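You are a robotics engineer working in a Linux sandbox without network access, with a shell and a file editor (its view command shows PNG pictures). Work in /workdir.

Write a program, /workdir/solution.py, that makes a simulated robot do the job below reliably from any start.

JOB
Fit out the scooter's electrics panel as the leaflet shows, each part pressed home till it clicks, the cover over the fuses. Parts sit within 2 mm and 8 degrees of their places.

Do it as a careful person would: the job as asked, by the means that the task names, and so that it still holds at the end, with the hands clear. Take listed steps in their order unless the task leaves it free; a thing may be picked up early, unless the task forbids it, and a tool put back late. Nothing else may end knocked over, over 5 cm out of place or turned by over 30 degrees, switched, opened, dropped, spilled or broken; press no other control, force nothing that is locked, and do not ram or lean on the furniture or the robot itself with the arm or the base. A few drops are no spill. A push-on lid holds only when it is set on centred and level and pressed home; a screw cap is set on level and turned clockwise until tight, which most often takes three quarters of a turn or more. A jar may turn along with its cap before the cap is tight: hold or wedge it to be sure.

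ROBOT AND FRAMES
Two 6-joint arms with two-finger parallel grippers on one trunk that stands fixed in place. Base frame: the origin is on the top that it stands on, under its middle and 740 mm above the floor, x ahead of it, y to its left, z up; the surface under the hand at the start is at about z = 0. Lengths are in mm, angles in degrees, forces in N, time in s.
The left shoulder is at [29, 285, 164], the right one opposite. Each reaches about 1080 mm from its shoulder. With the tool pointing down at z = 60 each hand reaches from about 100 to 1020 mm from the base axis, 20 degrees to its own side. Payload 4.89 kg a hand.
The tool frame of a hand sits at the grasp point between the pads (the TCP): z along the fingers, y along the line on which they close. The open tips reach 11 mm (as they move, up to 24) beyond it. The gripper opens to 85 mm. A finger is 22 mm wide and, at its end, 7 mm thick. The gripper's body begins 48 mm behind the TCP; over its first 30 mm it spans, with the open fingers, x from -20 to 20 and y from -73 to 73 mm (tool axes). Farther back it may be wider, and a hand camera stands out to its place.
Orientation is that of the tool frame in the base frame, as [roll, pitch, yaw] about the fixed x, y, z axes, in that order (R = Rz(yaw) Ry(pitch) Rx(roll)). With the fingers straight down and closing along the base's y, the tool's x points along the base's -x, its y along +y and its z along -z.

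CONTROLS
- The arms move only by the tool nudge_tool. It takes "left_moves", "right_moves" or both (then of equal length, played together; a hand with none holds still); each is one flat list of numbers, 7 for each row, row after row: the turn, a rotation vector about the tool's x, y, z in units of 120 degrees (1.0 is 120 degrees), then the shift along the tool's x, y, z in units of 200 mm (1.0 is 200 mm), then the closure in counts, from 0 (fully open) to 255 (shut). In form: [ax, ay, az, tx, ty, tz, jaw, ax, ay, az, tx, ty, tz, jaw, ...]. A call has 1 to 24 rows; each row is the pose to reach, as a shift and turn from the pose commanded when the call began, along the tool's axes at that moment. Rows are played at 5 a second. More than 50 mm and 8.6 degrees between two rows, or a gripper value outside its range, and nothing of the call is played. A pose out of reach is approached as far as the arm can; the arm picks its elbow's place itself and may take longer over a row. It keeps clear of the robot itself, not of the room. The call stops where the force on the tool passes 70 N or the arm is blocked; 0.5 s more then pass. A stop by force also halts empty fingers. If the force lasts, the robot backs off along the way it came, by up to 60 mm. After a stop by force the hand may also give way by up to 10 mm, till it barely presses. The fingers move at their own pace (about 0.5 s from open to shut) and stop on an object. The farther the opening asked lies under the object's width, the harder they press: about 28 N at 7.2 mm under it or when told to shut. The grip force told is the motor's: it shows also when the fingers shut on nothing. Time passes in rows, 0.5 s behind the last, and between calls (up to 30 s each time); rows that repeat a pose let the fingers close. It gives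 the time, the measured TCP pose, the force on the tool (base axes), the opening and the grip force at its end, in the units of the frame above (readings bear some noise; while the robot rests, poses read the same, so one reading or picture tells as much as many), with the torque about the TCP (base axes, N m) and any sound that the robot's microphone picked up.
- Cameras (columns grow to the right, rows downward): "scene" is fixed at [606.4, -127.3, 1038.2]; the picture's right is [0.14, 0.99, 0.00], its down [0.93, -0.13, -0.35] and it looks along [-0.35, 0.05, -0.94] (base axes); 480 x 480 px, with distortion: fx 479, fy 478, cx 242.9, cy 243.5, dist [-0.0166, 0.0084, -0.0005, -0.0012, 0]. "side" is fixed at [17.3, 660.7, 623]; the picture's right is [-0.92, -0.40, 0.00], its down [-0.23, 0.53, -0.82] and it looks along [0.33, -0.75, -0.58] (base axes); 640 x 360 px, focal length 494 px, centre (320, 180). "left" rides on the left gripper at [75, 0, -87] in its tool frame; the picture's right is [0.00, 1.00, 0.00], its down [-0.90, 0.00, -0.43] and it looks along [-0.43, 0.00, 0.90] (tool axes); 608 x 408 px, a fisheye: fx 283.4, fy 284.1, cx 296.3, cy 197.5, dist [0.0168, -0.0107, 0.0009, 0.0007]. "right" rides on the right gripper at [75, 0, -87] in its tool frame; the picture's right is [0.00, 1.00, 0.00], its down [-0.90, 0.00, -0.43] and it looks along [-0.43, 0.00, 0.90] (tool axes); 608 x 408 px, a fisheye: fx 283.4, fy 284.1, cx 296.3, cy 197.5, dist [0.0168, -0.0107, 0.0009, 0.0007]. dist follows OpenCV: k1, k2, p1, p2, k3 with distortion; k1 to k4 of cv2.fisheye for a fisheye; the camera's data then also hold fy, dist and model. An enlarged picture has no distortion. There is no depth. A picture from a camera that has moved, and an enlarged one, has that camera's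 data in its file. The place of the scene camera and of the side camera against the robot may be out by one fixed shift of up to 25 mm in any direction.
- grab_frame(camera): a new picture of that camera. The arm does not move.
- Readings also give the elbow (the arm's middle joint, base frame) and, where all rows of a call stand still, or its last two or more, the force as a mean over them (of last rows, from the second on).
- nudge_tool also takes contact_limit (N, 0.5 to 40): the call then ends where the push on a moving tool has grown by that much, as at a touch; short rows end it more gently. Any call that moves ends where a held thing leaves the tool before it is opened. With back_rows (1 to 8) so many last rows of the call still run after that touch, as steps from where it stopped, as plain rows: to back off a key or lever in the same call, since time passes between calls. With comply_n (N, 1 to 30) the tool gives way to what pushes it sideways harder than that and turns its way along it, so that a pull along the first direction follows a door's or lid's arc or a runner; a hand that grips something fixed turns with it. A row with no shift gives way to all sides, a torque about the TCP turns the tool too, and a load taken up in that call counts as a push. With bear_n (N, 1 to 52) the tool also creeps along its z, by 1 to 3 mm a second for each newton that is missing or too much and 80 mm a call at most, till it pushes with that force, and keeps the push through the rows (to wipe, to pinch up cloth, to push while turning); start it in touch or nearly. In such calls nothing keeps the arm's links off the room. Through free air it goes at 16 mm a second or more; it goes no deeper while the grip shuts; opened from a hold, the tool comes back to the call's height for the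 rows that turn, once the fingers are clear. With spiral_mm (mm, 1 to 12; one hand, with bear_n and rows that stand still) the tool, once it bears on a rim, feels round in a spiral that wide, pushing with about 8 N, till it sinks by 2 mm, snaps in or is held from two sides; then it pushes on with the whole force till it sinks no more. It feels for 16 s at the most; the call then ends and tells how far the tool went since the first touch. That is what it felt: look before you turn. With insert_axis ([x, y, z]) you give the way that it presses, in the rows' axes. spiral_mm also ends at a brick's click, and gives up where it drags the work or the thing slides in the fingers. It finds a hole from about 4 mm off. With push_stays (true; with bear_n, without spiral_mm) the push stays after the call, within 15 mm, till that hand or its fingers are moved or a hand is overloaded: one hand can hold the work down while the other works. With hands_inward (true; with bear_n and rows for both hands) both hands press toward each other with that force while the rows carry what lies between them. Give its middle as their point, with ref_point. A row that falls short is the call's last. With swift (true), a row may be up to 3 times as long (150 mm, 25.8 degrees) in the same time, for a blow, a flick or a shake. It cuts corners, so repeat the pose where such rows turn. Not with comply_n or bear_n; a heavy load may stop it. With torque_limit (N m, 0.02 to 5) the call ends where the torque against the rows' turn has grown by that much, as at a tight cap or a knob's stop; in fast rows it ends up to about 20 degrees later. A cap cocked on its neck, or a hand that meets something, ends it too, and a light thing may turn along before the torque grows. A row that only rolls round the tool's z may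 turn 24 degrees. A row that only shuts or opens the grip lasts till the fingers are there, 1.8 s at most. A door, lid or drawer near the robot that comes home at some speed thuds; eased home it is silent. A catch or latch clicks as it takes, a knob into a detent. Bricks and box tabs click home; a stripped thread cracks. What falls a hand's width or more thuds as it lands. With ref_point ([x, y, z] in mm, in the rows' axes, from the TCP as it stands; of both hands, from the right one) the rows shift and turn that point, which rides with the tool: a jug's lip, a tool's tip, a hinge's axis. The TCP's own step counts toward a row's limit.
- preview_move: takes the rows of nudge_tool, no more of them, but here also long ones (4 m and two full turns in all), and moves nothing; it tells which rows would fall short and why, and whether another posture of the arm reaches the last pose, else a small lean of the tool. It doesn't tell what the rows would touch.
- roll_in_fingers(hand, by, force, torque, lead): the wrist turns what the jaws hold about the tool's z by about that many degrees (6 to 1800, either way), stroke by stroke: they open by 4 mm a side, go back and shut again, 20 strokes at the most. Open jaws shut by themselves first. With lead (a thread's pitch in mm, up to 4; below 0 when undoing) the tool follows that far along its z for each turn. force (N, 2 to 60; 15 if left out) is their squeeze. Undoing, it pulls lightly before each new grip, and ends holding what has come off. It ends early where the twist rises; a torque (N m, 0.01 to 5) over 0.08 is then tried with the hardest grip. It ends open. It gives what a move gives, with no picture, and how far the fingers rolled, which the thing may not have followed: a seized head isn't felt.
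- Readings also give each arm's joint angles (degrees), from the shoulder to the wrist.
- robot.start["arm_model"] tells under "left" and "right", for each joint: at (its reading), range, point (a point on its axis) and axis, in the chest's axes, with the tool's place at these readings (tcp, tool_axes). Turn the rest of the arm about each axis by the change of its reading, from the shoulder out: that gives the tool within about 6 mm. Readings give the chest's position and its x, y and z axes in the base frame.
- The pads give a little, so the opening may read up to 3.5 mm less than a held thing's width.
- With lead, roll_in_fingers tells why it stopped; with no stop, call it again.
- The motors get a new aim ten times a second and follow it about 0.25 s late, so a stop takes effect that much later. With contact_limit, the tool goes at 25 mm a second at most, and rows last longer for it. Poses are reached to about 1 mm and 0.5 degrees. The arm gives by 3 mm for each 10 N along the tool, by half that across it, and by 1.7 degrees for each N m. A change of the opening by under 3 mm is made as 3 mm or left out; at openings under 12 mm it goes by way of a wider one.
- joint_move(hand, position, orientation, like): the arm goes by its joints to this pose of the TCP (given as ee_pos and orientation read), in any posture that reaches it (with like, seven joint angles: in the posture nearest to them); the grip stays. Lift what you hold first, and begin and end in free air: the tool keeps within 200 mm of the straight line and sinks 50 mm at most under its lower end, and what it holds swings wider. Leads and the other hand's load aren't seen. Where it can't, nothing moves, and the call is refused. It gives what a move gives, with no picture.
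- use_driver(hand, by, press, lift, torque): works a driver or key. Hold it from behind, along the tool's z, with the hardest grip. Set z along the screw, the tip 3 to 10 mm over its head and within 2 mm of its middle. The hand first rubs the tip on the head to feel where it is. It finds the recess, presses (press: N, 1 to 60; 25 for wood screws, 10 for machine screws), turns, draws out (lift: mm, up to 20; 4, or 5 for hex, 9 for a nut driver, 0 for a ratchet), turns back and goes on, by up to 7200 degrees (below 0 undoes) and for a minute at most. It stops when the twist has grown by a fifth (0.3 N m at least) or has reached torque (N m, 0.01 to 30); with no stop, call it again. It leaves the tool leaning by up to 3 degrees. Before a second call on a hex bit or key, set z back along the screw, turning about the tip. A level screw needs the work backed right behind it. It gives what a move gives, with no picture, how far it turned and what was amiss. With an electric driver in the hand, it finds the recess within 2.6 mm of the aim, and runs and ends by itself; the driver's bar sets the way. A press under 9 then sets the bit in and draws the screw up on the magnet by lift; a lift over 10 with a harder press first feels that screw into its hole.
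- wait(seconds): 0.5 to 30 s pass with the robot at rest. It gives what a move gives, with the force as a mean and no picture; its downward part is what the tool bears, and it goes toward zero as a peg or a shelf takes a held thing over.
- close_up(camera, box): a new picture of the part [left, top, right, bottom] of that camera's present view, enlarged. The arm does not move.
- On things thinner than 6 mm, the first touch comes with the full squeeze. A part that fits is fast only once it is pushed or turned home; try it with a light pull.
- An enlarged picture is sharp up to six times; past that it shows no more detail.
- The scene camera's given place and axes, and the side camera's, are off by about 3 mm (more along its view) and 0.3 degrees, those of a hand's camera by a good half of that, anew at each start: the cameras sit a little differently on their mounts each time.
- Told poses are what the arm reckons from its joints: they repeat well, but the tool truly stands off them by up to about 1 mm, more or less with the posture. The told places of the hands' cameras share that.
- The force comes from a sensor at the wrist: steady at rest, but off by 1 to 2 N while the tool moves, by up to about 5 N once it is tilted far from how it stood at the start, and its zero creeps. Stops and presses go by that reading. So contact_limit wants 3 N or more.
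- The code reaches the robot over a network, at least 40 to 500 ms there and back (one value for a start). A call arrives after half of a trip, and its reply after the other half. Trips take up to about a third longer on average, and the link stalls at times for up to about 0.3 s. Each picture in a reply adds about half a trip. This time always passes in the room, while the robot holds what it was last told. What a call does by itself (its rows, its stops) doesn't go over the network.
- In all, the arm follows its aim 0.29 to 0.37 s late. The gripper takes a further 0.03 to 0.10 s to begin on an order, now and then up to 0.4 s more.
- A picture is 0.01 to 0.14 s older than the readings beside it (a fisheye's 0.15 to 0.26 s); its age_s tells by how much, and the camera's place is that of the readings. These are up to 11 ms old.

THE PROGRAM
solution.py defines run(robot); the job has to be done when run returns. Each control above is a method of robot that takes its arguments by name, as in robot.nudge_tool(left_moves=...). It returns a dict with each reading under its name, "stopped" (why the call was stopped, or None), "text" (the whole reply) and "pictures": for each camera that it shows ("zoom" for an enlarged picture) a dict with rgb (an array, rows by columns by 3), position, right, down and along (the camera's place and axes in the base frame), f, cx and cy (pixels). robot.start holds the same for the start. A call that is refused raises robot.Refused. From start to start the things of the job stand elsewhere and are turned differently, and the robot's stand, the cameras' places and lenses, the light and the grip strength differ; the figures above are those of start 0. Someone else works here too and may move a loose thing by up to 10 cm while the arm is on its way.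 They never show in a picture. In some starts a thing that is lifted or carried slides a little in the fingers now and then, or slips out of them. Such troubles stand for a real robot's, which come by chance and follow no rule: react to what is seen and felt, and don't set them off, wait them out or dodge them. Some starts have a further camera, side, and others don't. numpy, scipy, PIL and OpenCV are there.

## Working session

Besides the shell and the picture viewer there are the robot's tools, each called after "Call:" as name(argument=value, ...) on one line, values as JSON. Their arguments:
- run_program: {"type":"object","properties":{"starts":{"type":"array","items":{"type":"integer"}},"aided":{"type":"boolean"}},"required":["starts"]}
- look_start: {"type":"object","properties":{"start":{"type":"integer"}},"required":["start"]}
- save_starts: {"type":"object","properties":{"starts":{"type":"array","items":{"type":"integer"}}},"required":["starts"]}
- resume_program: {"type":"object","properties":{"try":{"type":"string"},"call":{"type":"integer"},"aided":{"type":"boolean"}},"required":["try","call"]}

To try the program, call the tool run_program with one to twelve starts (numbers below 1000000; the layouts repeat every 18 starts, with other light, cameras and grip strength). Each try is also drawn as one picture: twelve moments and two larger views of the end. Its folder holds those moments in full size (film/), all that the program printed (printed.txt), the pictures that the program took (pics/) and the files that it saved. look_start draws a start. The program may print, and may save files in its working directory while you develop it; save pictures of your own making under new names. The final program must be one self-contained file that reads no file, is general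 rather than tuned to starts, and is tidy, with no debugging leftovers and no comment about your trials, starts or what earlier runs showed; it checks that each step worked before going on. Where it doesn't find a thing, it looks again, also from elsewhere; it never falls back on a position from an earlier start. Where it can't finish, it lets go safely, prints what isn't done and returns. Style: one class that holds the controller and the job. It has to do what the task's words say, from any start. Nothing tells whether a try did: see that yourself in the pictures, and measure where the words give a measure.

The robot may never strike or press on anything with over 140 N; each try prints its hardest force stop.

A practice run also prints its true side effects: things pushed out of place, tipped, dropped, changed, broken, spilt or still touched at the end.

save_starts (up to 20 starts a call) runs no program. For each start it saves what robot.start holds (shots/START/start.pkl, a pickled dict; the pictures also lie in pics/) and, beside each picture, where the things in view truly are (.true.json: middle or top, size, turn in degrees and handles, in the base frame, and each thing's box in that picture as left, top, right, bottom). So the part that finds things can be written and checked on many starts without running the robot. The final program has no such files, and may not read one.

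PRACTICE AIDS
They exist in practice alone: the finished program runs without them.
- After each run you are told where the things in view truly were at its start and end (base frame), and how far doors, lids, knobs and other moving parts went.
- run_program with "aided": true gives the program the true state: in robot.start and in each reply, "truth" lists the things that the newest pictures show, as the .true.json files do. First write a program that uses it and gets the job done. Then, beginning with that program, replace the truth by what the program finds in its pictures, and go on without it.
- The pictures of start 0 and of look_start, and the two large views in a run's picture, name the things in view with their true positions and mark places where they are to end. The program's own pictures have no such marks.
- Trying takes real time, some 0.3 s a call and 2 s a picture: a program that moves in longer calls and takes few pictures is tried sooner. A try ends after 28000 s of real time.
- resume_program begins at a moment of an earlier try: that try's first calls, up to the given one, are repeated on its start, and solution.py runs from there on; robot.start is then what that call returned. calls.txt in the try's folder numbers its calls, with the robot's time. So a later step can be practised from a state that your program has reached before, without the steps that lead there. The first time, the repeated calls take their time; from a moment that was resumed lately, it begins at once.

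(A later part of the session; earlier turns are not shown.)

```bash
cd /workdir; wc -l src/*.py; cat src/a_geometry.py src/b_camera.py
```

```text
  321 src/a_geometry.py
   41 src/b_camera.py
  198 src/c_fit.py
  275 src/d_plan.py
  127 src/e_grasp.py
  299 src/f_job.py
  240 src/g_look.py
  187 src/h_work.py
 1688 total
"""Fits out the scooter's electrics panel. Lengths are in mm, angles in degrees, poses are 4x4 matrices."""
import contextlib
import functools
import itertools
from types import SimpleNamespace as Record

import cv2
import numpy as np
from scipy.sparse.csgraph import dijkstra
from scipy.spatial.transform import Rotation

# ---------------------------------------------------------------- poses


def shift(x=0.0, y=0.0, z=0.0):
    pose = np.eye(4)
    pose[:3, 3] = x, y, z
    return pose


def turn(axis, degrees):
    i, j = {"x": (1, 2), "y": (2, 0), "z": (0, 1)}[axis]
    c, s = np.cos(np.radians(degrees)), np.sin(np.radians(degrees))
    pose = np.eye(4)
    pose[i, i], pose[i, j], pose[j, i], pose[j, j] = c, -s, s, c
    return pose


def pose_of(rotation, position=(0, 0, 0)):
    pose = np.eye(4)
    pose[:3, :3], pose[:3, 3] = np.asarray(rotation)[:3, :3], position
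    return pose


def inverse(pose):
    return pose_of(pose[:3, :3].T, -pose[:3, :3].T @ pose[:3, 3])


def apply(pose, points):
    return np.asarray(points, float) @ pose[:3, :3].T + pose[:3, 3]


def rotation_vector(pose):
    return Rotation.from_matrix(pose[:3, :3]).as_rotvec(degrees=True)


def spin(vector):
    return pose_of(Rotation.from_rotvec(vector, degrees=True).as_matrix())


def about(point, motion):
    """The turn `motion`, made round `point`."""
    return shift(*point) @ motion @ shift(*-np.asarray(point, float))


def apart(a, b):
    """Distance and angle between two poses."""
    cosine = (np.trace(a[:3, :3].T @ b[:3, :3]) - 1) / 2
    return np.linalg.norm(a[:3, 3] - b[:3, 3]), np.degrees(np.arccos(np.clip(cosine, -1, 1)))


def between(a, b, share):
    pose = a @ spin(rotation_vector(inverse(a) @ b) * share)
    pose[:3, 3] = a[:3, 3] + share * (b[:3, 3] - a[:3, 3])
    return pose


def unit(vectors):
    vectors = np.asarray(vectors, float)
    return vectors / (np.linalg.norm(vectors, axis=-1, keepdims=True) + 1e-12)


def bearing(vector):
    return np.degrees(np.arctan2(vector[1], vector[0]))


def wrapped(degrees, period=360.0):
    return (degrees + period / 2) % period - period / 2


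# ---------------------------------------------------------------- the things

CORNERS = np.array(list(itertools.product((-1, 1), repeat=3)))


def box(size, bottom=0.0, x=0.0, y=0.0, radius=0.0, colour=None, round=False, hollow=False):
    """An upright box (or cylinder) with rounded edges, in the frame of the thing that it belongs to."""
    half = np.array(size, float) / 2
    return Record(centre=np.array([x, y, bottom + half[2]]), half=half, radius=radius, colour=colour, round=round,
                  hollow=hollow)


def plugged(body, plug, seat, ways, fins=()):
    return Record(kind="unit", solids=[body, box((*plug, 8.5), radius=0.5, colour="black"), *fins], socket=plug,
                  seat=seat, ways=ways)


def fuse(colour, y):
    blades = [box((5.1, 0.8, 6.5), x=x) for x in (-4.6, 4.6)]
    return Record(kind="fuse", solids=[box((19.1, 5.2, 13), 6.5, radius=0.7, colour=colour), *blades],
                  socket=(19.1, 5.2), seat=(-35, y), ways=2)


# The parts in the leaflet's order. A part's frame lies under its middle and has the panel's axes once it is fitted;
# `seat` is its place on the panel and `ways` tells in how many turns it fits there.
PARTS = {
    "starter relay": plugged(box((28, 28, 28), 8.5, radius=1.7, colour="black"), (20, 20), (45, 95), 4),
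    "lamp relay": plugged(box((28, 28, 28), 8.5, radius=1.7, colour="purple"), (20, 20), (45, 40), 4),
    "flasher relay": plugged(box((30, 30, 32), 8.5, radius=1.2, colour="metal", round=True), (18, 18), (45, -15), 4),
    "voltage regulator": plugged(box((46, 44, 12), 8.5, radius=1.0, colour="grey"), (28, 28), (-30, -92), 2,
                                 [box((46, 2.4, 11), 19.7, y=y, radius=0.3) for y in np.linspace(-20.7, 20.7, 6)]),
    "ignition unit": plugged(box((40, 56, 22), 8.5, radius=1.9, colour="teal"), (24, 40), (45, -85), 2),
    "diode pack": plugged(box((16, 22, 20), 8.5, radius=1.6, colour="white"), (10, 16), (-35, -35), 2),
    "green fuse": fuse("green", -1),
    "yellow fuse": fuse("yellow", 23),
    "blue fuse": fuse("blue", 47),
    "red fuse": fuse("red", 71),
    "orange fuse": fuse("orange", 95),
    "fuse cover": Record(kind="cover", solids=[box((33, 115, 24), radius=0.5, colour="black"), box((28, 110, 0))],
                         socket=None, seat=(-35, 47), ways=2),
}
LETTERING = box((18, 54, 0), 24)
PANEL_TOP, SOCKET_DEPTH = 24.6, 8.0
SOCKETS = [box((part.socket[0] + 6.8, part.socket[1] + 6.8, SOCKET_DEPTH), PANEL_TOP, *part.seat, hollow=True)
           for part in PARTS.values() if part.socket]
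LABELS = [box((9, 18, 0), PANEL_TOP + 0.2, -66, part.seat[1], colour=part.solids[0].colour)
          for part in PARTS.values() if part.kind == "fuse"]
PINS = [box((4.1, 1.3, 0), PANEL_TOP + 0.3, *np.add(part.seat, np.multiply(part.socket, quarter)))
        for part in PARTS.values() if part.kind == "unit" for quarter in itertools.product((-0.25, 0.25), repeat=2)]
PANEL = [box((146, 254, PANEL_TOP), radius=2.6), *SOCKETS, *LABELS, *PINS]
PANEL_BULK = [box((157, 265, PANEL_TOP)), box((124, 306, 10)), box((80, 40, 24), x=35, y=145)]
BLOCK = [box((44, 160, 4.8), radius=0.5, colour="brown")] + [box((29.8, 15.6, 6.2), 4.8, y=32.1 * k) for k in range(-2, 3)]
SHEET = box((2, 420, 303))
SHEET_LEAN = turn("y", 29.2)


def placed(pose, solids):
    """Obstacles (pose of the middle, half size, radius) for solids of a thing at `pose`."""
    return [(pose @ shift(*solid.centre), solid.half, 0.0) for solid in solids]


def hull_of(part):
    """A part's body with its fins, and its plug or blades."""
    body, (_, top) = part.solids[0], bounds(part.solids)
    bottom = body.centre[2] - body.half[2]
    return [box((*2 * body.half[:2], top[2] - bottom), bottom), *part.solids[1:3 if part.kind == "fuse" else 2]]


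def leaflet_obstacles(pose):
    """`pose` lies in the middle of the sheet's lower edge, with x pointing away from its reader."""
    return [(pose @ SHEET_LEAN @ shift(5, 0, 152), np.array([8.0, 220, 156]), 0.0),
            (pose @ shift(140, 0, 70), np.array([55.0, 220, 70]), 0.0)]


TABLE = [(shift(400, 0, -50), np.array([1000.0, 1000, 50]), 0.2)]
POST = [(shift(0, 0, 10), np.array([0.0, 0, 20]), 50.0), (shift(-15, 0, 87), np.array([90.0, 27, 11]), 0.0),
        (shift(0, 0, 90) @ turn("y", -13) @ shift(0, 0, 400), np.array([0.0, 0, 400]), 22.0)]


def bounds(solids, pose=np.eye(4)):
    """The least and the greatest coordinates of a thing."""
    centres = apply(pose, [solid.centre for solid in solids])
    half = np.array([solid.half for solid in solids]) @ np.abs(pose[:3, :3].T)
    return (centres - half).min(axis=0), (centres + half).max(axis=0)


def grown(obstacles, margin):
    return [(pose, half, radius + margin) for pose, half, radius in obstacles]


def stacked(obstacles):
    poses, half, radius = (np.array(column) for column in zip(*obstacles))
    return Record(poses=poses, half=half, radius=radius)


def ball_gaps(balls, stack):
    """The distance of each of the stacked obstacles from each of the balls (rows of x, y, z, radius)."""
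    over = np.abs((balls[:, :3] - stack.poses[:, None, :3, 3]) @ stack.poses[:, :3, :3]) - stack.half[:, None]
    gaps = np.linalg.norm(np.maximum(over, 0), axis=2) + np.minimum(over.max(axis=2), 0)
    return gaps - balls[:, 3] - stack.radius[:, None]


def box_gaps(pose, solids, stack):
    """The gap from each of the stacked obstacles to the nearest solid of a thing.

    It is taken along the best separating axis, or from the solids' corners where the obstacle is round.
    """
    local = inverse(pose) @ stack.poses
    theirs = local[:, :3, :3].transpose(0, 2, 1)
    ours = np.broadcast_to(np.eye(3), theirs.shape)
    axes = unit(np.hstack([ours, theirs, np.cross(ours[:, :, None], theirs[:, None]).reshape(-1, 9, 3) + 1e-6]))
    centres, half = np.array([solid.centre for solid in solids]), np.array([solid.half for solid in solids])
    gaps = (np.abs(axes @ (local[:, :3, 3:] - centres.T)) - np.abs(axes) @ half.T
            - np.abs(axes @ local[:, :3, :3]) @ stack.half[:, :, None]).max(axis=1).min(axis=1) - stack.radius
    blunt = stack.radius > 25
    if blunt.any():
        corners = apply(pose, (centres[:, None] + half[:, None] * CORNERS).reshape(-1, 3))
        round_ones = Record(poses=stack.poses[blunt], half=stack.half[blunt], radius=stack.radius[blunt])
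        gaps[blunt] = ball_gaps(np.pad(corners, ((0, 0), (0, 1))), round_ones).min(axis=1)
    return gaps


def lattice(solid, spacing):
    """Points on the surface of a solid's box."""
    axes = [np.linspace(-half, half, int(np.ceil(2 * half / spacing)) + 1) for half in solid.half]
    points = np.array(list(itertools.product(*axes)))
    return points[(np.abs(points) > solid.half - 1e-6).any(axis=1)] + solid.centre


# ---------------------------------------------------------------- the arms

SIDE = {"left": 1, "right": -1}
DOWN = pose_of(np.diag([-1.0, 1.0, -1.0]))
CAMERA = np.array([75.0, 0.0, -87.0])
UPPER_ARM, FOREARM, WRIST_ASIDE, WRIST_AHEAD, HAND = 425.0, 392.0, 134.0, 100.0, 242.0
PAD_WIDTH, PAD_THICKNESS, PAD_LENGTH, OPEN = 22.0, 6.6, 37.5, 85.0


def tip_reach(opening):
    """How far the finger tips lie beyond the TCP."""
    return np.sqrt(57.5 ** 2 - (opening / 2 - 5.65) ** 2) - 33.0


def finger_solids(opening):
    """Boxes round the pads, their holders and the links, in the tool frame."""
    tip, solids = tip_reach(opening), []
    for side in (-1, 1):
        inner = side * opening / 2
        solids += [box((PAD_WIDTH, PAD_THICKNESS, PAD_LENGTH), tip - PAD_LENGTH, y=inner + side * PAD_THICKNESS / 2),
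                   box((15, 7, 36), tip - 42.5, y=inner + side * 10),
                   box((30, 34, 22), tip - 61, y=inner + side * 17)]
    return solids


def hand_blinds(tool, opening):
    """What a hand hides from its own camera."""
    return placed(tool, finger_solids(opening) + [box((40, 146, 45), -93)])


@functools.cache
def finger_sweep(width, slack):
    """The room that the fingers take from a hold on `width` till they are `slack` wider."""
    return finger_solids(width) + finger_solids(width + slack)


def hand_balls(tool, opening):
    """Balls that cover the hand behind its fingers, with its camera."""
    reach = 46 + opening / 8
    balls = [(0, y, z, 20) for y in np.linspace(-reach, reach, 7) for z in (-62, -80)]
    balls += [(0, 0, z, 39) for z in np.arange(-112, -245, -22)] + [(0, 0, -HAND - 25, 45)]
    balls += [(81, y, -99, 20) for y in (-5, 5)] + [(52, 0, -116, 12)]
    balls = np.array(balls + [(-44, y, z, 16) for y in (-6, 6) for z in (-87, -108)], float)
    return np.column_stack([apply(tool, balls[:, :3]), balls[:, 3]])


def arm_frames(arm, joints):
    """The frames of shoulder, elbow, wrist and tool for six joint angles."""
    side = arm.side
    shoulder = shift(*arm.shoulder) @ turn("z", -side * joints[0]) @ turn("y", joints[1])
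    elbow = shoulder @ shift(z=UPPER_ARM) @ turn("y", joints[2])
    wrist = elbow @ shift(z=FOREARM) @ turn("y", -joints[3])
    tool = (wrist @ shift(WRIST_AHEAD, -side * WRIST_ASIDE) @ turn("x", side * (joints[4] - 90))
            @ turn("z", side * joints[5]) @ DOWN @ shift(z=HAND))
    return shoulder, elbow, wrist, tool


def arm_joints(arm, tool, spare=5.0):
    """The elbow-up joint angles that reach a tool pose, or None."""
    centre = apply(tool, [0, 0, -HAND]) - arm.shoulder
    radius = np.hypot(*centre[:2])
    if radius < WRIST_ASIDE + 40:
        return None
    heading = bearing(centre) + arm.side * np.degrees(np.arcsin(WRIST_ASIDE / radius))
    rest = turn("z", -heading) @ tool @ DOWN
    pitch = np.degrees(np.arctan2(rest[0, 2], rest[2, 2]))
    roll = -np.degrees(np.arcsin(np.clip(rest[1, 2], -1, 1)))
    twist = np.degrees(np.arctan2(rest[1, 0], rest[1, 1]))
    ahead = np.sqrt(radius ** 2 - WRIST_ASIDE ** 2) - WRIST_AHEAD * np.cos(np.radians(pitch))
    up = centre[2] + WRIST_AHEAD * np.sin(np.radians(pitch))
    cosine = (ahead ** 2 + up ** 2 - UPPER_ARM ** 2 - FOREARM ** 2) / (2 * UPPER_ARM * FOREARM)
    if abs(cosine) > 0.93:
        return None
    bend = np.arccos(cosine)
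    lean = np.degrees(np.arctan2(ahead, up) - np.arctan2(FOREARM * np.sin(bend), UPPER_ARM + FOREARM * cosine))
    joints = np.array([-arm.side * heading, lean, np.degrees(bend), lean + np.degrees(bend) - pitch,
                       90 + arm.side * roll, arm.side * twist])
    if (joints < arm.limits[:, 0] + spare).any() or (joints > arm.limits[:, 1] - spare).any():
        return None
    return joints


def arm_balls(arm, joints):
    """Balls that cover the forearm and the wrist."""
    _, elbow, wrist, _ = arm_frames(arm, joints)
    aside = -arm.side
    forearm = apply(elbow, [(0, aside * 7, z) for z in np.linspace(0, FOREARM, 9)])
    housings = apply(wrist, [(0, aside * y, 0) for y in (-20, 30, 80, 134)]
                     + [(x, aside * WRIST_ASIDE, 0) for x in (-25, 50, 100)])
    return np.column_stack([np.vstack([forearm, housings]), [62] + [45] * 15])


def trunk_obstacles(arm, joints):
    """The base, shoulder and upper arm."""
    shoulder = arm_frames(arm, joints)[0]
    return [(shift(*arm.shoulder) @ shift(z=-85), np.array([0.0, 0, 80]), 72.0),
            (shoulder @ shift(y=-arm.side * 75), np.array([0.0, 85, 0]), 62.0),
            (shoulder @ shift(0, -arm.side * 138, UPPER_ARM / 2), np.array([0.0, 0, UPPER_ARM / 2]), 56.0)]


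def limb_obstacles(arm, joints):
    """The forearm, wrist and hand."""
    _, elbow, wrist, tool = arm_frames(arm, joints)
    return [(elbow @ shift(z=FOREARM / 2), np.array([0.0, 0, FOREARM / 2]), 60.0),
            (wrist @ shift(40, -arm.side * 60), np.array([60.0, 75, 0]), 50.0),
            (tool @ shift(20, 0, -130), np.array([50.0, 40, 120]), 35.0)]


def arm_of(start, hand):
    model = start["arm_model"][hand]
    return Record(side=SIDE[hand], shoulder=np.add(model["point"][0], start["chest position"]),
                  limits=np.delete(np.array(model["range"], float), 2, axis=0))


# ---------------------------------------------------------------- pictures

MOUNT = pose_of(np.array([[0, 1, 0], [-0.90257, 0, -0.43054], [-0.43054, 0, 0.90257]]).T, CAMERA)


def view_of(picture):
    """A picture with its camera's pose (x right, y down, z ahead) and lens."""
    axes = np.array([picture["right"], picture["down"], picture["along"]], float).T
    return Record(rgb=picture["rgb"], pose=pose_of(Rotation.from_matrix(axes).as_matrix(), picture["position"]),
                  focal=np.array([picture["f"], picture.get("fy", picture["f"])]),
                  centre=np.array([picture["cx"], picture["cy"]]),
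                  fisheye=picture["dist"] if picture.get("model") == "fisheye" else None, blinds=[])


def project(view, points):
    """Where points show in a view, in pixel indices."""
    local = (np.asarray(points, float) - view.pose[:3, 3]) @ view.pose[:3, :3]
    if view.fisheye is None:
        plane = local[..., :2] / np.maximum(local[..., 2:], 1e-6)
    else:
        aside = np.linalg.norm(local[..., :2], axis=-1, keepdims=True) + 1e-9
        angle = np.arctan2(aside, local[..., 2:])
        bent = angle * (1 + sum(k * np.minimum(angle, 1.3) ** (2 * i + 2) for i, k in enumerate(view.fisheye)))
        plane = local[..., :2] / aside * bent
    return plane * view.focal + view.centre - 0.5


def sample(image, pixels):
    """Interpolated values of an image at an array of pixel positions."""
    flat = np.asarray(pixels, np.float32).reshape(-1, 2)
    padded = np.zeros((-(-len(flat) // 512) * 512 or 512, 2), np.float32)
    padded[:len(flat)] = flat
    values = cv2.remap(image, padded.reshape(-1, 512, 2), None, cv2.INTER_LINEAR, borderMode=cv2.BORDER_REPLICATE)
    return values.reshape(len(padded), -1)[:len(flat)].reshape(np.shape(pixels)[:-1] + image.shape[2:])


def in_picture(view, pixels, border=3):
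    height, width = view.rgb.shape[:2]
    return ((pixels >= border) & (pixels < [width - border, height - border])).all(axis=-1)
```

```bash
cd /workdir; cat src/c_fit.py src/d_plan.py
```

```text
# ---------------------------------------------------------------- fitting models to pictures


def edges_of(solid):
    """Rows of: a point on an edge's core line, its direction, and the normals of the two faces that meet there."""
    if not hasattr(solid, "edges"):
        core, axes, rows = solid.half - solid.radius, np.eye(3), []
        if solid.round:
            for angle, up in itertools.product(np.arange(0, 360, 9.0), (-axes[2], axes[2])):
                out, along = turn("z", angle)[:3, :2].T
                rows.append((out * core[0] + up * core[2], along, out, up))
        else:
            for k, a, b in itertools.product(range(3), (-1, 1), (-1, 1)):
                first, second = a * axes[k - 1], b * axes[k - 2]
                count = int(3.5 * np.sqrt(core[k])) if core[k] > 0.5 else 0
                for share in (np.arange(count) * 2 + 1 - count) / max(count, 1):
                    rows.append(((first + second + share * axes[k]) * core, axes[k], first, second))
        solid.edges = np.array(rows)
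    return solid.edges


def pad_lines(opening):
    """A solid that is nothing but the sharp edges of the two pads, as the hand's camera sees them."""
    tip, x, rows = tip_reach(opening), PAD_WIDTH / 2 - 0.15, []
    back = tip - PAD_LENGTH + 0.3
    for side in (-1, 1):
        inner, outer = side * opening / 2, side * (opening / 2 + PAD_THICKNESS)
        lines = [((a, y, back), (a, y, tip - 5)) for a, y in ((x, inner), (x, outer), (-x, inner))]
        lines += [((x, inner, z), (x, outer, z)) for z in (back, tip - 3.4)] + [((-6, inner, tip), (6, inner, tip))]
        for start, end in np.array(lines):
            rows += [(point, unit(end - start), (0, 0, -1), (0, 0, 1)) for point in np.linspace(start, end, 12)[1:-1]]
    solid = box((0, 0, 0))
    solid.edges = np.array(rows)
    return solid


def hidden(points, eye, obstacles, margin=0.0):
    """Tells which points have an obstacle, grown by `margin`, between them and the eye."""
    if not obstacles:
        return np.zeros(len(points), bool)
    stack = stacked(obstacles)
    half = (stack.half + stack.radius[:, None] + margin)[:, None]
    start = (points[None] - stack.poses[:, None, :3, 3]) @ stack.poses[:, :3, :3]
    way = (eye - points) @ stack.poses[:, :3, :3] + 1e-9
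    near, far = (-np.sign(way) * half - start) / way, (np.sign(way) * half - start) / way
    return (np.maximum(near.max(axis=2), 0) < np.minimum(far.min(axis=2), 1)).any(axis=0)


def cores(solids):
    """Obstacles that lie just inside the solids."""
    obstacles = []
    for solid in solids:
        half = solid.half - 0.3 * solid.radius - 0.1
        if solid.round:
            obstacles += [(shift(*solid.centre) @ turn("z", angle), half * [0.97, 0.24, 1], 0.0)
                          for angle in np.arange(0, 180, 22.5)]
        elif half.min() > 0 and not solid.hollow:
            obstacles.append((shift(*solid.centre), half, 0.0))
    return obstacles


def outline(view, solids, pose, blinds=()):
    """The visible edges of a thing: points, their pixels, normals in the picture and weights."""
    eye, pieces = apply(inverse(pose), view.pose[:3, 3]), []
    for solid in solids:
        rows = edges_of(solid)
        if solid.round:
            towards = eye - solid.centre
            aside = np.degrees(np.arccos(min(1.0, solid.half[0] / np.hypot(*towards[:2]))))
            core = solid.half - solid.radius
            frames = [turn("z", bearing(towards) + side * aside)[:3, :3] @ np.diag([1, -side, 1]) for side in (-1, 1)]
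            flanks = [(f @ [core[0], 0, z], f[:, 2], f @ [0.7, 0.7, 0], f @ [0.7, -0.7, 0])
                      for f in frames for z in np.linspace(-core[2], core[2], 16)]
            rows = np.concatenate([rows, np.array(flanks)])
        points, along, first, second = rows[:, 0] + solid.centre, rows[:, 1], rows[:, 2], rows[:, 3]
        rays = unit(eye - points)
        facing = np.array([(rays * first).sum(axis=1), (rays * second).sum(axis=1)])
        rim = facing.min(axis=0) <= 0
        across = unit(np.cross(along, rays))
        across *= np.copysign(1, (across * (first + second)).sum(axis=1, keepdims=True))
        points = points + solid.radius * np.where(rim[:, None], across, unit(first + second))
        weights = np.where(rim, 1.0, 0.5 * np.clip(facing.min(axis=0) * 4, 0, 1))
        pieces.append(np.column_stack([points, along, across, weights])[facing.max(axis=0) > 0])
    rows = np.vstack(pieces)
    rows = rows[~hidden(rows[:, :3], eye, cores(solids))]
    points, along, across = apply(pose, rows[:, :3]), rows[:, 3:6] @ pose[:3, :3].T, rows[:, 6:9] @ pose[:3, :3].T
    pixels = project(view, points)
    step = project(view, points + along) - pixels
    normals = unit(step[:, ::-1] * [1, -1])
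    normals *= np.sign(((project(view, points + across) - pixels) * normals).sum(axis=1, keepdims=True))
    keep = in_picture(view, pixels) & ~hidden(points, view.pose[:3, 3], [*view.blinds, *blinds], 1.5)
    return Record(points=points[keep], pixels=pixels[keep], normals=normals[keep], weights=rows[keep, 9],
                  share=keep.mean() if len(keep) else 0.0)


def blurred(image, pixels):
    return cv2.GaussianBlur(image.astype(np.float32), (0, 0), pixels)


def tones_of(rgb):
    """A picture as logarithms of brightness, redness and blueness, in which shadows change only the first."""
    red, green, blue = np.log(rgb).transpose(2, 0, 1)
    return np.dstack([(red + green + blue) / 3, red - green, blue - green])


def tones(view):
    if not hasattr(view, "tones"):
        view.tones = tones_of(blurred(view.rgb, 0.8) + 12)
    return view.tones


def scale_at(view, point):
    """Pixels to the millimetre."""
    return view.focal[0] / np.linalg.norm(np.asarray(point) - view.pose[:3, 3])


def edge_peaks(view, edges, reach):
    """Offsets (pixels) and strengths of the picture's edges within `reach` pixels across each model edge."""
    offsets = np.arange(-int(reach) - 3, int(reach) + 4.0)
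    along = edges.normals[:, ::-1] * [1, -1]
    spots = (edges.pixels[:, None, None] + offsets[:, None, None] * edges.normals[:, None, None]
             + np.array([-2.0, 0, 2])[:, None] * along[:, None, None])
    profile = sample(tones(view), spots).mean(axis=2)
    contrast = np.linalg.norm((profile[:, 3:-1] - profile[:, 1:-3]) * [1, 1.5, 1.5], axis=2)
    # An edge is placed by plain brightness, since logarithms would pull it toward its dark side.
    slope = np.linalg.norm((profile[:, 2:] - profile[:, :-2]) * [1, 1.5, 1.5], axis=2) * np.exp(profile[:, 1:-1, 0])
    before, here, after = slope[:, :-2], slope[:, 1:-1], slope[:, 2:]
    fine = 0.5 * (before - after) / np.minimum(before - 2 * here + after, -1e-6)
    strength = np.where((here > before) & (here >= after), contrast ** 2 / (contrast ** 2 + 0.06 ** 2), 0)
    return offsets[2:-2] + np.clip(fine, -0.5, 0.5), strength


def edge_clues(view, edges, axes, reach):
    """For each edge point: its place, its weight, how it moves in the picture along `axes`, and the picture's edges."""
    slide = [((project(view, edges.points + axis) - edges.pixels) * edges.normals).sum(axis=1) for axis in axes.T]
    return edges.points, edges.weights, np.transpose(slide), *edge_peaks(view, edges, reach)


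def fit(views, solids, pose, spread, axes=DOWN, blinds=(), reach=3.0):
    """Moves a thing till its edges lie on those in the pictures, from up to `reach` off.

    `spread` tells how far it may shift along and turn about `axes`. Gives the pose, a score from 0 to 1 and the share
    of the edges that is in view.
    """
    pivot, axes, spread = apply(pose, solids[0].centre), axes[:3, :3], np.array(spread, float) + 1e-4
    scale, moved = np.mean([scale_at(view, pivot) for view in views]), np.zeros(6)
    finest = max(1.0, 0.25 * scale)
    for width in np.geomspace(max(0.6 * reach * scale, finest), finest, 4):
        outlines = [outline(view, solids, pose, blinds) for view in views]
        clues = [edge_clues(view, edges, axes, 2.5 * width) for view, edges in zip(views, outlines)]
        points, weights, slide, offsets, strength = (np.concatenate(column) for column in zip(*clues))
        if len(points) < 12:
            return Record(pose=pose, score=0.0, share=0.0)
        effect, step = np.hstack([slide, np.radians(np.cross((points - pivot) @ axes, slide))]), np.zeros(6)
        for _ in range(6):
            pull = strength * np.exp(-0.5 * ((offsets - (effect @ step)[:, None]) / width) ** 2)
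            total = pull.sum(axis=1) + 1e-9
            weighted = effect.T * weights * total / (total + 0.3) / (2 * width) ** 2
            step = np.linalg.solve(weighted @ effect + np.diag(spread ** -2.0),
                                   weighted @ ((pull * offsets).sum(axis=1) / total) - moved / spread ** 2)
        moved += step
        pose = shift(*axes @ step[:3]) @ about(pivot, spin(axes @ step[3:])) @ pose
        pivot = pivot + axes @ step[:3]
    return Record(pose=pose, score=np.average(pull.max(axis=1), weights=weights + 1e-9),
                  share=np.mean([edges.share for edges in outlines]))


def edge_field(view, blur):
    """Blurred edge strength by direction: the picture's saturated structure tensor (xx, xy, yy)."""
    slopes = [cv2.Sobel(tones(view), cv2.CV_32F, *order) * np.float32([0.25, 0.37, 0.37]) for order in ((1, 0), (0, 1))]
    field = np.dstack([(slopes[i] * slopes[j]).sum(axis=2) for i, j in ((0, 0), (0, 1), (1, 1))])
    return blurred(field / (field[..., :1] + field[..., 2:] + 0.12 ** 2), blur)


def offsets_within(radius, step, flat=True):
    """A grid of shifts in a level disc, or in a ball."""
    span = np.arange(-(radius // step), radius // step + 1) * step
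    grid = np.array(list(itertools.product(span, span, [0] if flat else span)))
    return grid[np.linalg.norm(grid, axis=1) <= radius]


def sweep(views, solids, poses, radius, step, blinds=(), flat=True):
    """Shifts each pose by up to `radius`; gives the best place of each, the likeliest first."""
    middle, shifts = apply(poses[0], solids[0].centre), offsets_within(radius, step, flat)
    scores, weights = np.zeros((len(poses), len(shifts))), np.zeros((len(poses), 1))
    for view in views:
        field = edge_field(view, max(0.7, 0.55 * step * scale_at(view, middle)))
        slides = project(view, middle + shifts) - project(view, middle)
        for k, pose in enumerate(poses):
            edges = outline(view, solids, pose, blinds)
            x, y = edges.normals.T
            across = np.column_stack([x * x - 0.4 * y * y, 2.8 * x * y, y * y - 0.4 * x * x]) * edges.weights[:, None]
            scores[k] += np.einsum("spk,pk->s", sample(field, edges.pixels + slides[:, None]), across)
            weights[k] += edges.weights.sum()
    scores /= np.maximum(weights, 12)
    return [shift(*shifts[scores[k].argmax()]) @ poses[k] for k in np.argsort(-scores.max(axis=1))]


# ---------------------------------------------------------------- charts: pictures laid onto the table's plane

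# Per colour: the direction in which it lies from the table's in the plane of redness and blueness, the tolerance of
# that direction, and the least distance.
HUES = {"red": (6, 28, 0.42), "orange": (-50, 22, 0.42), "yellow": (-92, 19, 0.4), "green": (-150, 22, 0.3),
        "teal": (168, 18, 0.3), "blue": (122, 24, 0.42), "purple": (68, 24, 0.36), "brown": (-28, 42, 0.1)}
# Per neutral colour: the range of its brighter patches against the table, and the share of it that doesn't mirror it.
SHADES = {"black": (-9, -0.2, 0.9), "white": (0.15, 9, 0.85), "metal": (0.15, 9, 0.55), "grey": (-9, 9, 0.65)}
AROUND = unit(list(itertools.product((-1, 0, 1), repeat=3)))


def footprint(eye, points, height=0.0):
    """Where the rays from the eye through points reach a height."""
    points = np.asarray(points, float)
    return eye + (points - eye) * (eye[2] - height) / np.maximum(eye[2] - points[..., 2:], 10)


def cells_of(chart, points):
    """The (column, row) of the cells that points hide from the chart's camera."""
    return (footprint(chart.eye, points) - chart.points[0, 0])[..., 1::-1] / chart.cell


def shadow(chart, obstacles, margin=0.0):
    """The cells that obstacles, grown by `margin`, hide from the chart's camera."""
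    mask = np.zeros(chart.points.shape[:2], np.uint8)
    for pose, half, radius in obstacles:
        core = apply(pose, lattice(Record(half=half, centre=0), 60))
        points = (core[:, None] + AROUND * (radius + margin)).reshape(-1, 3)
        points = points[points[:, 2] < chart.eye[2] - 12]
        points[:, 2] = np.maximum(points[:, 2], 0)
        if len(points):
            cv2.fillConvexPoly(mask, cv2.convexHull(cells_of(chart, points).round().astype(np.int32)), 1)
    return mask > 0


def chart_of(view, obstacles, middle=(420, 0), half=(420, 800), cell=2.0):
    """Lays a view onto a piece of the table's plane: which cells it shows past the obstacles, and their tones."""
    spans = [np.arange(middle[k] - half[k], middle[k] + half[k], cell) for k in range(2)]
    chart = Record(eye=view.pose[:3, 3], cell=cell, points=np.stack(np.meshgrid(*spans, [0], indexing="ij"), -1)[:, :, 0])
    pixels, rays = project(view, chart.points), unit(chart.points - chart.eye)
    chart.seen = in_picture(view, pixels) & (rays @ view.pose[:3, 2] > 0.5) & ~shadow(chart, [*view.blinds, *obstacles], 3)
    chart.steep = rays[..., 2] < -0.45
    chart.tones = tones_of(sample(blurred(view.rgb, max(0.8, 0.4 * cell * scale_at(view, [*middle[:2], 0]))), pixels) + 4)
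    return chart


def table_tone(chart):
    """The tone of the bare table, which is the yellowest of the large surfaces."""
    tones = chart.tones[chart.seen & chart.steep]
    low, high = np.percentile(tones[:, 2], (5, 40))
    return np.median(tones[(tones[:, 2] >= low) & (tones[:, 2] <= high)], axis=0)


def colour_mask(chart, colour):
    """The cells of a colour. "table" is the bare table; black, white and all between count as one."""
    _, red, blue = (chart.tones - chart.table).transpose(2, 0, 1)
    if colour == "table":
        return chart.seen & (np.abs(red - 0.04) < 0.16) & (np.abs(blue) < 0.11)
    if colour in HUES:
        hue, width, least = HUES[colour]
        return chart.seen & (np.abs(wrapped(bearing([red, blue]) - hue)) < width) & (np.hypot(red, blue) > least)
    return chart.seen & (np.abs(red) < 0.2) & (blue < 0.36) & (blue - 0.4 * np.maximum(red, 0) > 0.085)


def disc(chart, diameter):
    return cv2.getStructuringElement(cv2.MORPH_ELLIPSE, (int(diameter / chart.cell) | 1,) * 2)


def blobs(chart, mask, thinnest, least):
    """(middle, radius) of each patch that is `thinnest` across and `least` square millimetres large, largest first."""
    patches = cv2.morphologyEx(mask.astype(np.uint8), cv2.MORPH_CLOSE, np.ones((3, 3)))
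    patches = cv2.morphologyEx(patches, cv2.MORPH_OPEN, disc(chart, thinnest))
    contours = cv2.findContours(patches, cv2.RETR_EXTERNAL, cv2.CHAIN_APPROX_NONE)[0]
    circles = [cv2.minEnclosingCircle(contour) for contour in sorted(contours, key=cv2.contourArea, reverse=True)
               if (cv2.contourArea(contour) + len(contour) / 2) * chart.cell ** 2 >= least]
    return [(chart.points[0, 0] + chart.cell * np.array([row, column, 0]), chart.cell * radius)
            for (column, row), radius in circles]


def cover_scores(charts, colour, inside, outside, poses):
    """For each pose, how well the points `inside` have a colour in the charts and those `outside` have not."""
    points = np.vstack([inside, outside])
    signs = np.concatenate([np.full(len(inside), 1 / len(inside)), np.full(len(outside), -1 / len(outside))])
    moved = (points @ poses[:, :3, :3].transpose(0, 2, 1) + poses[:, None, :3, 3]).astype(np.float32)
    scores = np.zeros(len(poses))
    for chart in charts:
        votes = blurred((2 * colour_mask(chart, colour) - 1) * chart.seen, 2.5)
        scores += sample(np.pad(votes[1:-1, 1:-1], 1), cells_of(chart, moved)) @ signs
    return scores


def pose_grid(xs, ys, yaws):
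    return np.array([shift(x, y) @ heading for heading in [turn("z", yaw) for yaw in yaws] for x in xs for y in ys])


def faces(charts, colour, frame, size, poses):
    """Yields the likely poses of a thing with a face of one colour, of `size` and in the x-y plane of `frame`."""
    corners = np.array([(x, y, 0) for x in np.linspace(-1, 1, 5) for y in np.linspace(-1, 1, 7)
                        if max(abs(x), abs(y)) == 1])
    half = np.array([*size, 0]) / 2
    inside, outside = apply(frame, corners * (half - 8)), apply(frame, corners * (half + 14))
    scores, steps = cover_scores(charts, colour, inside, outside, poses), np.arange(-12, 13, 3.0)
    for _ in range(6):
        pose = poses[scores.argmax()]
        near = pose @ pose_grid(steps, steps, range(-8, 9))
        yield near[cover_scores(charts, colour, inside, outside, near).argmax()]
        scores[np.linalg.norm(poses[:, :3, 3] - pose[:3, 3], axis=1) < 45] = -np.inf


def fixture(views, solids, guesses, turns=(0,)):
    """The best fit of a large thing that stands near one of the guesses."""
    found = [fit([view], solids, pose, [8, 8, 0, 0, 0, 4], reach=4) for guess in guesses for view in views
             for pose in sweep([view], solids, [about(guess[:3, 3], turn("z", whole + fine)) @ guess for whole in turns
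                                              for fine in range(-6, 7, 3)], 20, 2)[:2]]
    for result in found:
        result.score *= min(1.0, result.share / 0.7)
    return max(found, key=lambda result: result.score, default=Record(pose=None, score=0.0))


def table_edges(charts):
    """How far the bare table reaches ahead, to the left and to the right."""
    bare = sum(colour_mask(chart, "table").astype(float) for chart in charts)
    seen = sum(chart.seen.astype(float) for chart in charts)
    x, y = charts[0].points[..., 0], charts[0].points[..., 1]
    edges = []
    for along, band in ((x, np.abs(y) < 480), (y, np.abs(x - 370) < 180), (-y, np.abs(x - 370) < 180)):
        steps = np.maximum((along[band] - 400) // 6, 0).astype(int)
        shown, plain = np.bincount(steps, seen[band]), np.bincount(steps, bare[band])
        good, bad = (shown > 40) & (plain > 0.5 * shown), (shown > 40) & (plain < 0.4 * shown)
        end = np.flatnonzero(bad[2:] & bad[1:-1] & bad[:-2]).min(initial=len(bad))
        edges.append(403.0 + 6 * np.flatnonzero(good[:end]).max(initial=0))
    return edges


# ---------------------------------------------------------------- recognising the parts


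def middle_of(part, pose):
    return apply(pose, part.solids[0].centre)


def stances(part):
    """The ways in which a part can rest over the origin, with the period of each in yaw and how tall it stands."""
    ways = [(np.eye(4), 360 / part.ways), (turn("x", 180), 360 / part.ways), (turn("x", 90), 360)]
    found = []
    for tipped, period in ways + [(turn("y", 90), 360)] * (part.ways == 2):
        low, high = bounds(part.solids, tipped)
        x, y, _ = middle_of(part, tipped)
        tallness = (high - low)[2] / (high - low)[:2].min()
        found.append(Record(pose=shift(-x, -y, -low[2]) @ tipped, period=period, tallness=tallness))
    return found


def family_of(name):
    """The parts that share a part's colour; black, white and all between count as one."""
    def tint(part):
        return part.solids[0].colour in HUES and part.solids[0].colour
    return [other for other, part in PARTS.items() if tint(part) == tint(PARTS[name])]


def agreement(chart, part, pose):
    """Up to 1: how well the part's colour fills its outline and the bare table surrounds it."""
    body, plug, whole = (np.uint8(shadow(chart, [(pose @ place, half, 0) for place, half, _ in cores(solids)]))
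                         for solids in (part.solids[:1], part.solids[1:2], part.solids))
    eye, bare = apply(inverse(pose), chart.eye), colour_mask(chart, "table")
    if eye[2] > SOCKET_DEPTH:
        plug[body > 0] = 0
    else:
        body[plug > 0] = 0
    inside, plug = ((cv2.erode(mask, disc(chart, 2.5)) > 0) & chart.seen for mask in (body, plug))
    ring = (cv2.dilate(whole, disc(chart, 9)) > cv2.dilate(whole, disc(chart, 3))) & chart.seen & ~chart.known
    if not inside.any():
        return 0.0
    colour, light = part.solids[0].colour, chart.tones[..., 0] - chart.table[0]
    (darkest, lightest, plain), shade = SHADES.get(colour, (-9, 9, 1)), np.percentile(light[inside], 75)
    score = (min(colour_mask(chart, colour)[inside].mean() / plain, 1.0)
             - min(max(darkest - shade, shade - lightest, 0), 0.5) - 1.5 * (ring & ~bare).sum() / (ring.sum() + 30))
    if part.kind == "unit":
        score -= 0.5 * (plug & (light > -1) & (bare | (light > 0))).sum() / (plug.sum() + 15)
    if part.kind == "cover":
        letters = inside & (cv2.morphologyEx(light, cv2.MORPH_TOPHAT, disc(chart, 4.5)) > 0.4)
        place = inside & shadow(chart, placed(pose, [LETTERING])) & (eye[2] > 2 * LETTERING.centre[2])
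        score += (0.3 * ((letters & place).sum() - (letters & ~place).sum()) / (letters.sum() + 20)
                  - 0.3 * max(place.sum() - 15 * (letters & place).sum(), 0) / (place.sum() + 40))
    return score


def by_lettering(view, part, pose):
    """Turns a can about its axis so that it is square with the word on its top, if that can be read."""
    body = part.solids[0]
    top, span = body.centre + [0, 0, body.half[2]], np.arange(-13, 13, 0.25)
    if not body.round or unit(apply(inverse(pose), view.pose[:3, 3]) - top)[2] < 0.45:
        return pose
    spots = np.array([(x, y, 0) for x in span for y in span if np.hypot(x, y) < 12.8])
    light = sample(tones(view), project(view, apply(pose, top + spots)))[:, 0]
    ink = spots[light < np.median(light) - max(0.2, 0.5 * (np.median(light) - np.percentile(light, 4)))]
    if len(ink) < 0.03 * len(spots):
        return pose
    angles = np.arange(0, 180, 0.5)
    heights = [np.ptp(np.percentile(ink @ turn("z", angle)[:3, 1], (2, 98))) for angle in angles]
    return pose @ turn("z", wrapped(angles[np.argmin(heights)], 90)) if min(heights) < 0.45 * max(heights) else pose


def rested(view, chart, part, pose, blinds=()):
    """Fits a resting part; the score also counts the colours."""
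    roll = 30 if part.solids[0].round and abs(pose[2, 2]) < 0.5 else 0
    found = fit([view], part.solids, pose, [5, 5, 0, roll, 0, 10], turn("z", bearing(pose[:3, 2])), blinds, reach=2)
    found.edges = found.score
    found.score = (found.score + agreement(chart, part, found.pose)) / 2
    return found


def recognise(view, chart, part, point, radius, blinds=(), floor=0.0):
    """The likeliest pose of a part that rests at the height `floor` within `radius` of the ray through `point`."""
    found = []
    for stance in stances(part):
        x, y, _ = footprint(chart.eye, point, floor + middle_of(part, stance.pose)[2])
        rolls = (0, 30, 60) if part.solids[0].round and stance.period == 360 else (0,)
        poses = [shift(x, y, floor) @ turn("z", yaw) @ stance.pose @ turn("z", roll) for roll in rolls
                 for yaw in np.arange(0, stance.period, min(9, 200 / part.solids[0].half.max()))]
        for pose in sweep([view], part.solids, poses, radius, max(1.3, radius / 12), blinds)[:3 + len(rolls)]:
            found.append(rested(view, chart, part, pose, blinds))
            found[-1].score -= 0.03 * max(0, stance.tallness - 1.5) + 0.04 * (pose[2, 2] < -0.5)
    return max(found, key=lambda result: result.score, default=Record(pose=None, score=0.0))


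def attitudes(part):
    """Poses that cover all the ways in which a part may lie or lean, with its middle at the origin."""
    ups = [up for up in itertools.product(range(-2, 3), repeat=3)
           if max(map(abs, up)) == 2 and 0 <= bearing(up) < 360 / part.ways - 1]
    leans = [pose_of(Rotation.align_vectors([0, 0, 1], up)[0].as_matrix()) for up in ups]
    return [turn("z", yaw) @ lean @ shift(*-part.solids[0].centre) for lean in leans for yaw in range(0, 360, 15)]


def stain(view, table, colour, decoys):
    """A view that shows nothing but where a colour is, leaving out the things `decoys`."""
    mask = np.uint8(colour_mask(Record(tones=tones_of(blurred(view.rgb, 1.5) + 4), table=table, seen=True), colour))
    for pose, half, _ in decoys:
        cv2.fillConvexPoly(mask, cv2.convexHull(np.int32(project(view, apply(pose, CORNERS * (half + 0.5))))), 0)
    return Record(**{**vars(view), "tones": blurred(mask, 1)[..., None] * np.float32([1, 0, 0])})


def coverage(stains, body, pose):
    """Up to 1: how well the colour fills what is to be seen of a body, and how little of it lies outside."""
    points, filled, inside, total = apply(pose, lattice(Record(half=body.half - 1, centre=body.centre), 2)), [], 0, 1e-9
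    for view in stains:
        filled += [*sample(view.tones, project(view, points))[~hidden(points, view.pose[:3, 3], view.blinds, 1.5), 0]]
        corners = apply(pose, body.centre + CORNERS * (body.half + 0.5))
        mask = cv2.fillConvexPoly(np.zeros(view.tones.shape[:2], np.uint8), cv2.convexHull(np.int32(project(view, corners))), 1)
        inside, total = inside + view.tones[mask > 0, 0].sum(), total + view.tones[..., 0].sum()
    return np.sum(filled) / (len(filled) + 1) * inside / total


def pinpoint(views, stains, part, point):
    """The pose of a part that lies in any way near a point, from views that are taken from several sides.

    `stains` are the same views showing the part's colour alone; a grey, black or white part has none.
    """
    body, found = part.solids[0], []
    if stains:
        spots, blur = point + offsets_within(36, 2, flat=False), 0.7 * body.half.mean()
        votes = [sample(blurred(view.tones, blur * scale_at(view, point)), project(view, spots))[:, 0] for view in stains]
        point = spots[np.sum(votes, axis=0).argmax()]
    poses, radius = [shift(*point) @ attitude for attitude in attitudes(part)], 0.6 * body.half.max() + 8 * (not stains)
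    for pose in sweep(stains or views, [body] if stains else part.solids, poses, radius, radius / 3.5, flat=False)[:24]:
        for solids, pictures in [([body], stains)] * bool(stains) + [(part.solids, views)]:
            result = fit(pictures, solids, pose, [4, 4, 4, 12, 12, 12], reach=2 + body.half.max() / 10)
            pose = result.pose
        result.edges = result.score
        if stains:
            result.score = (result.score + coverage(stains, body, pose)) / 2
        found.append(result)
    return max(found, key=lambda result: result.score)
```

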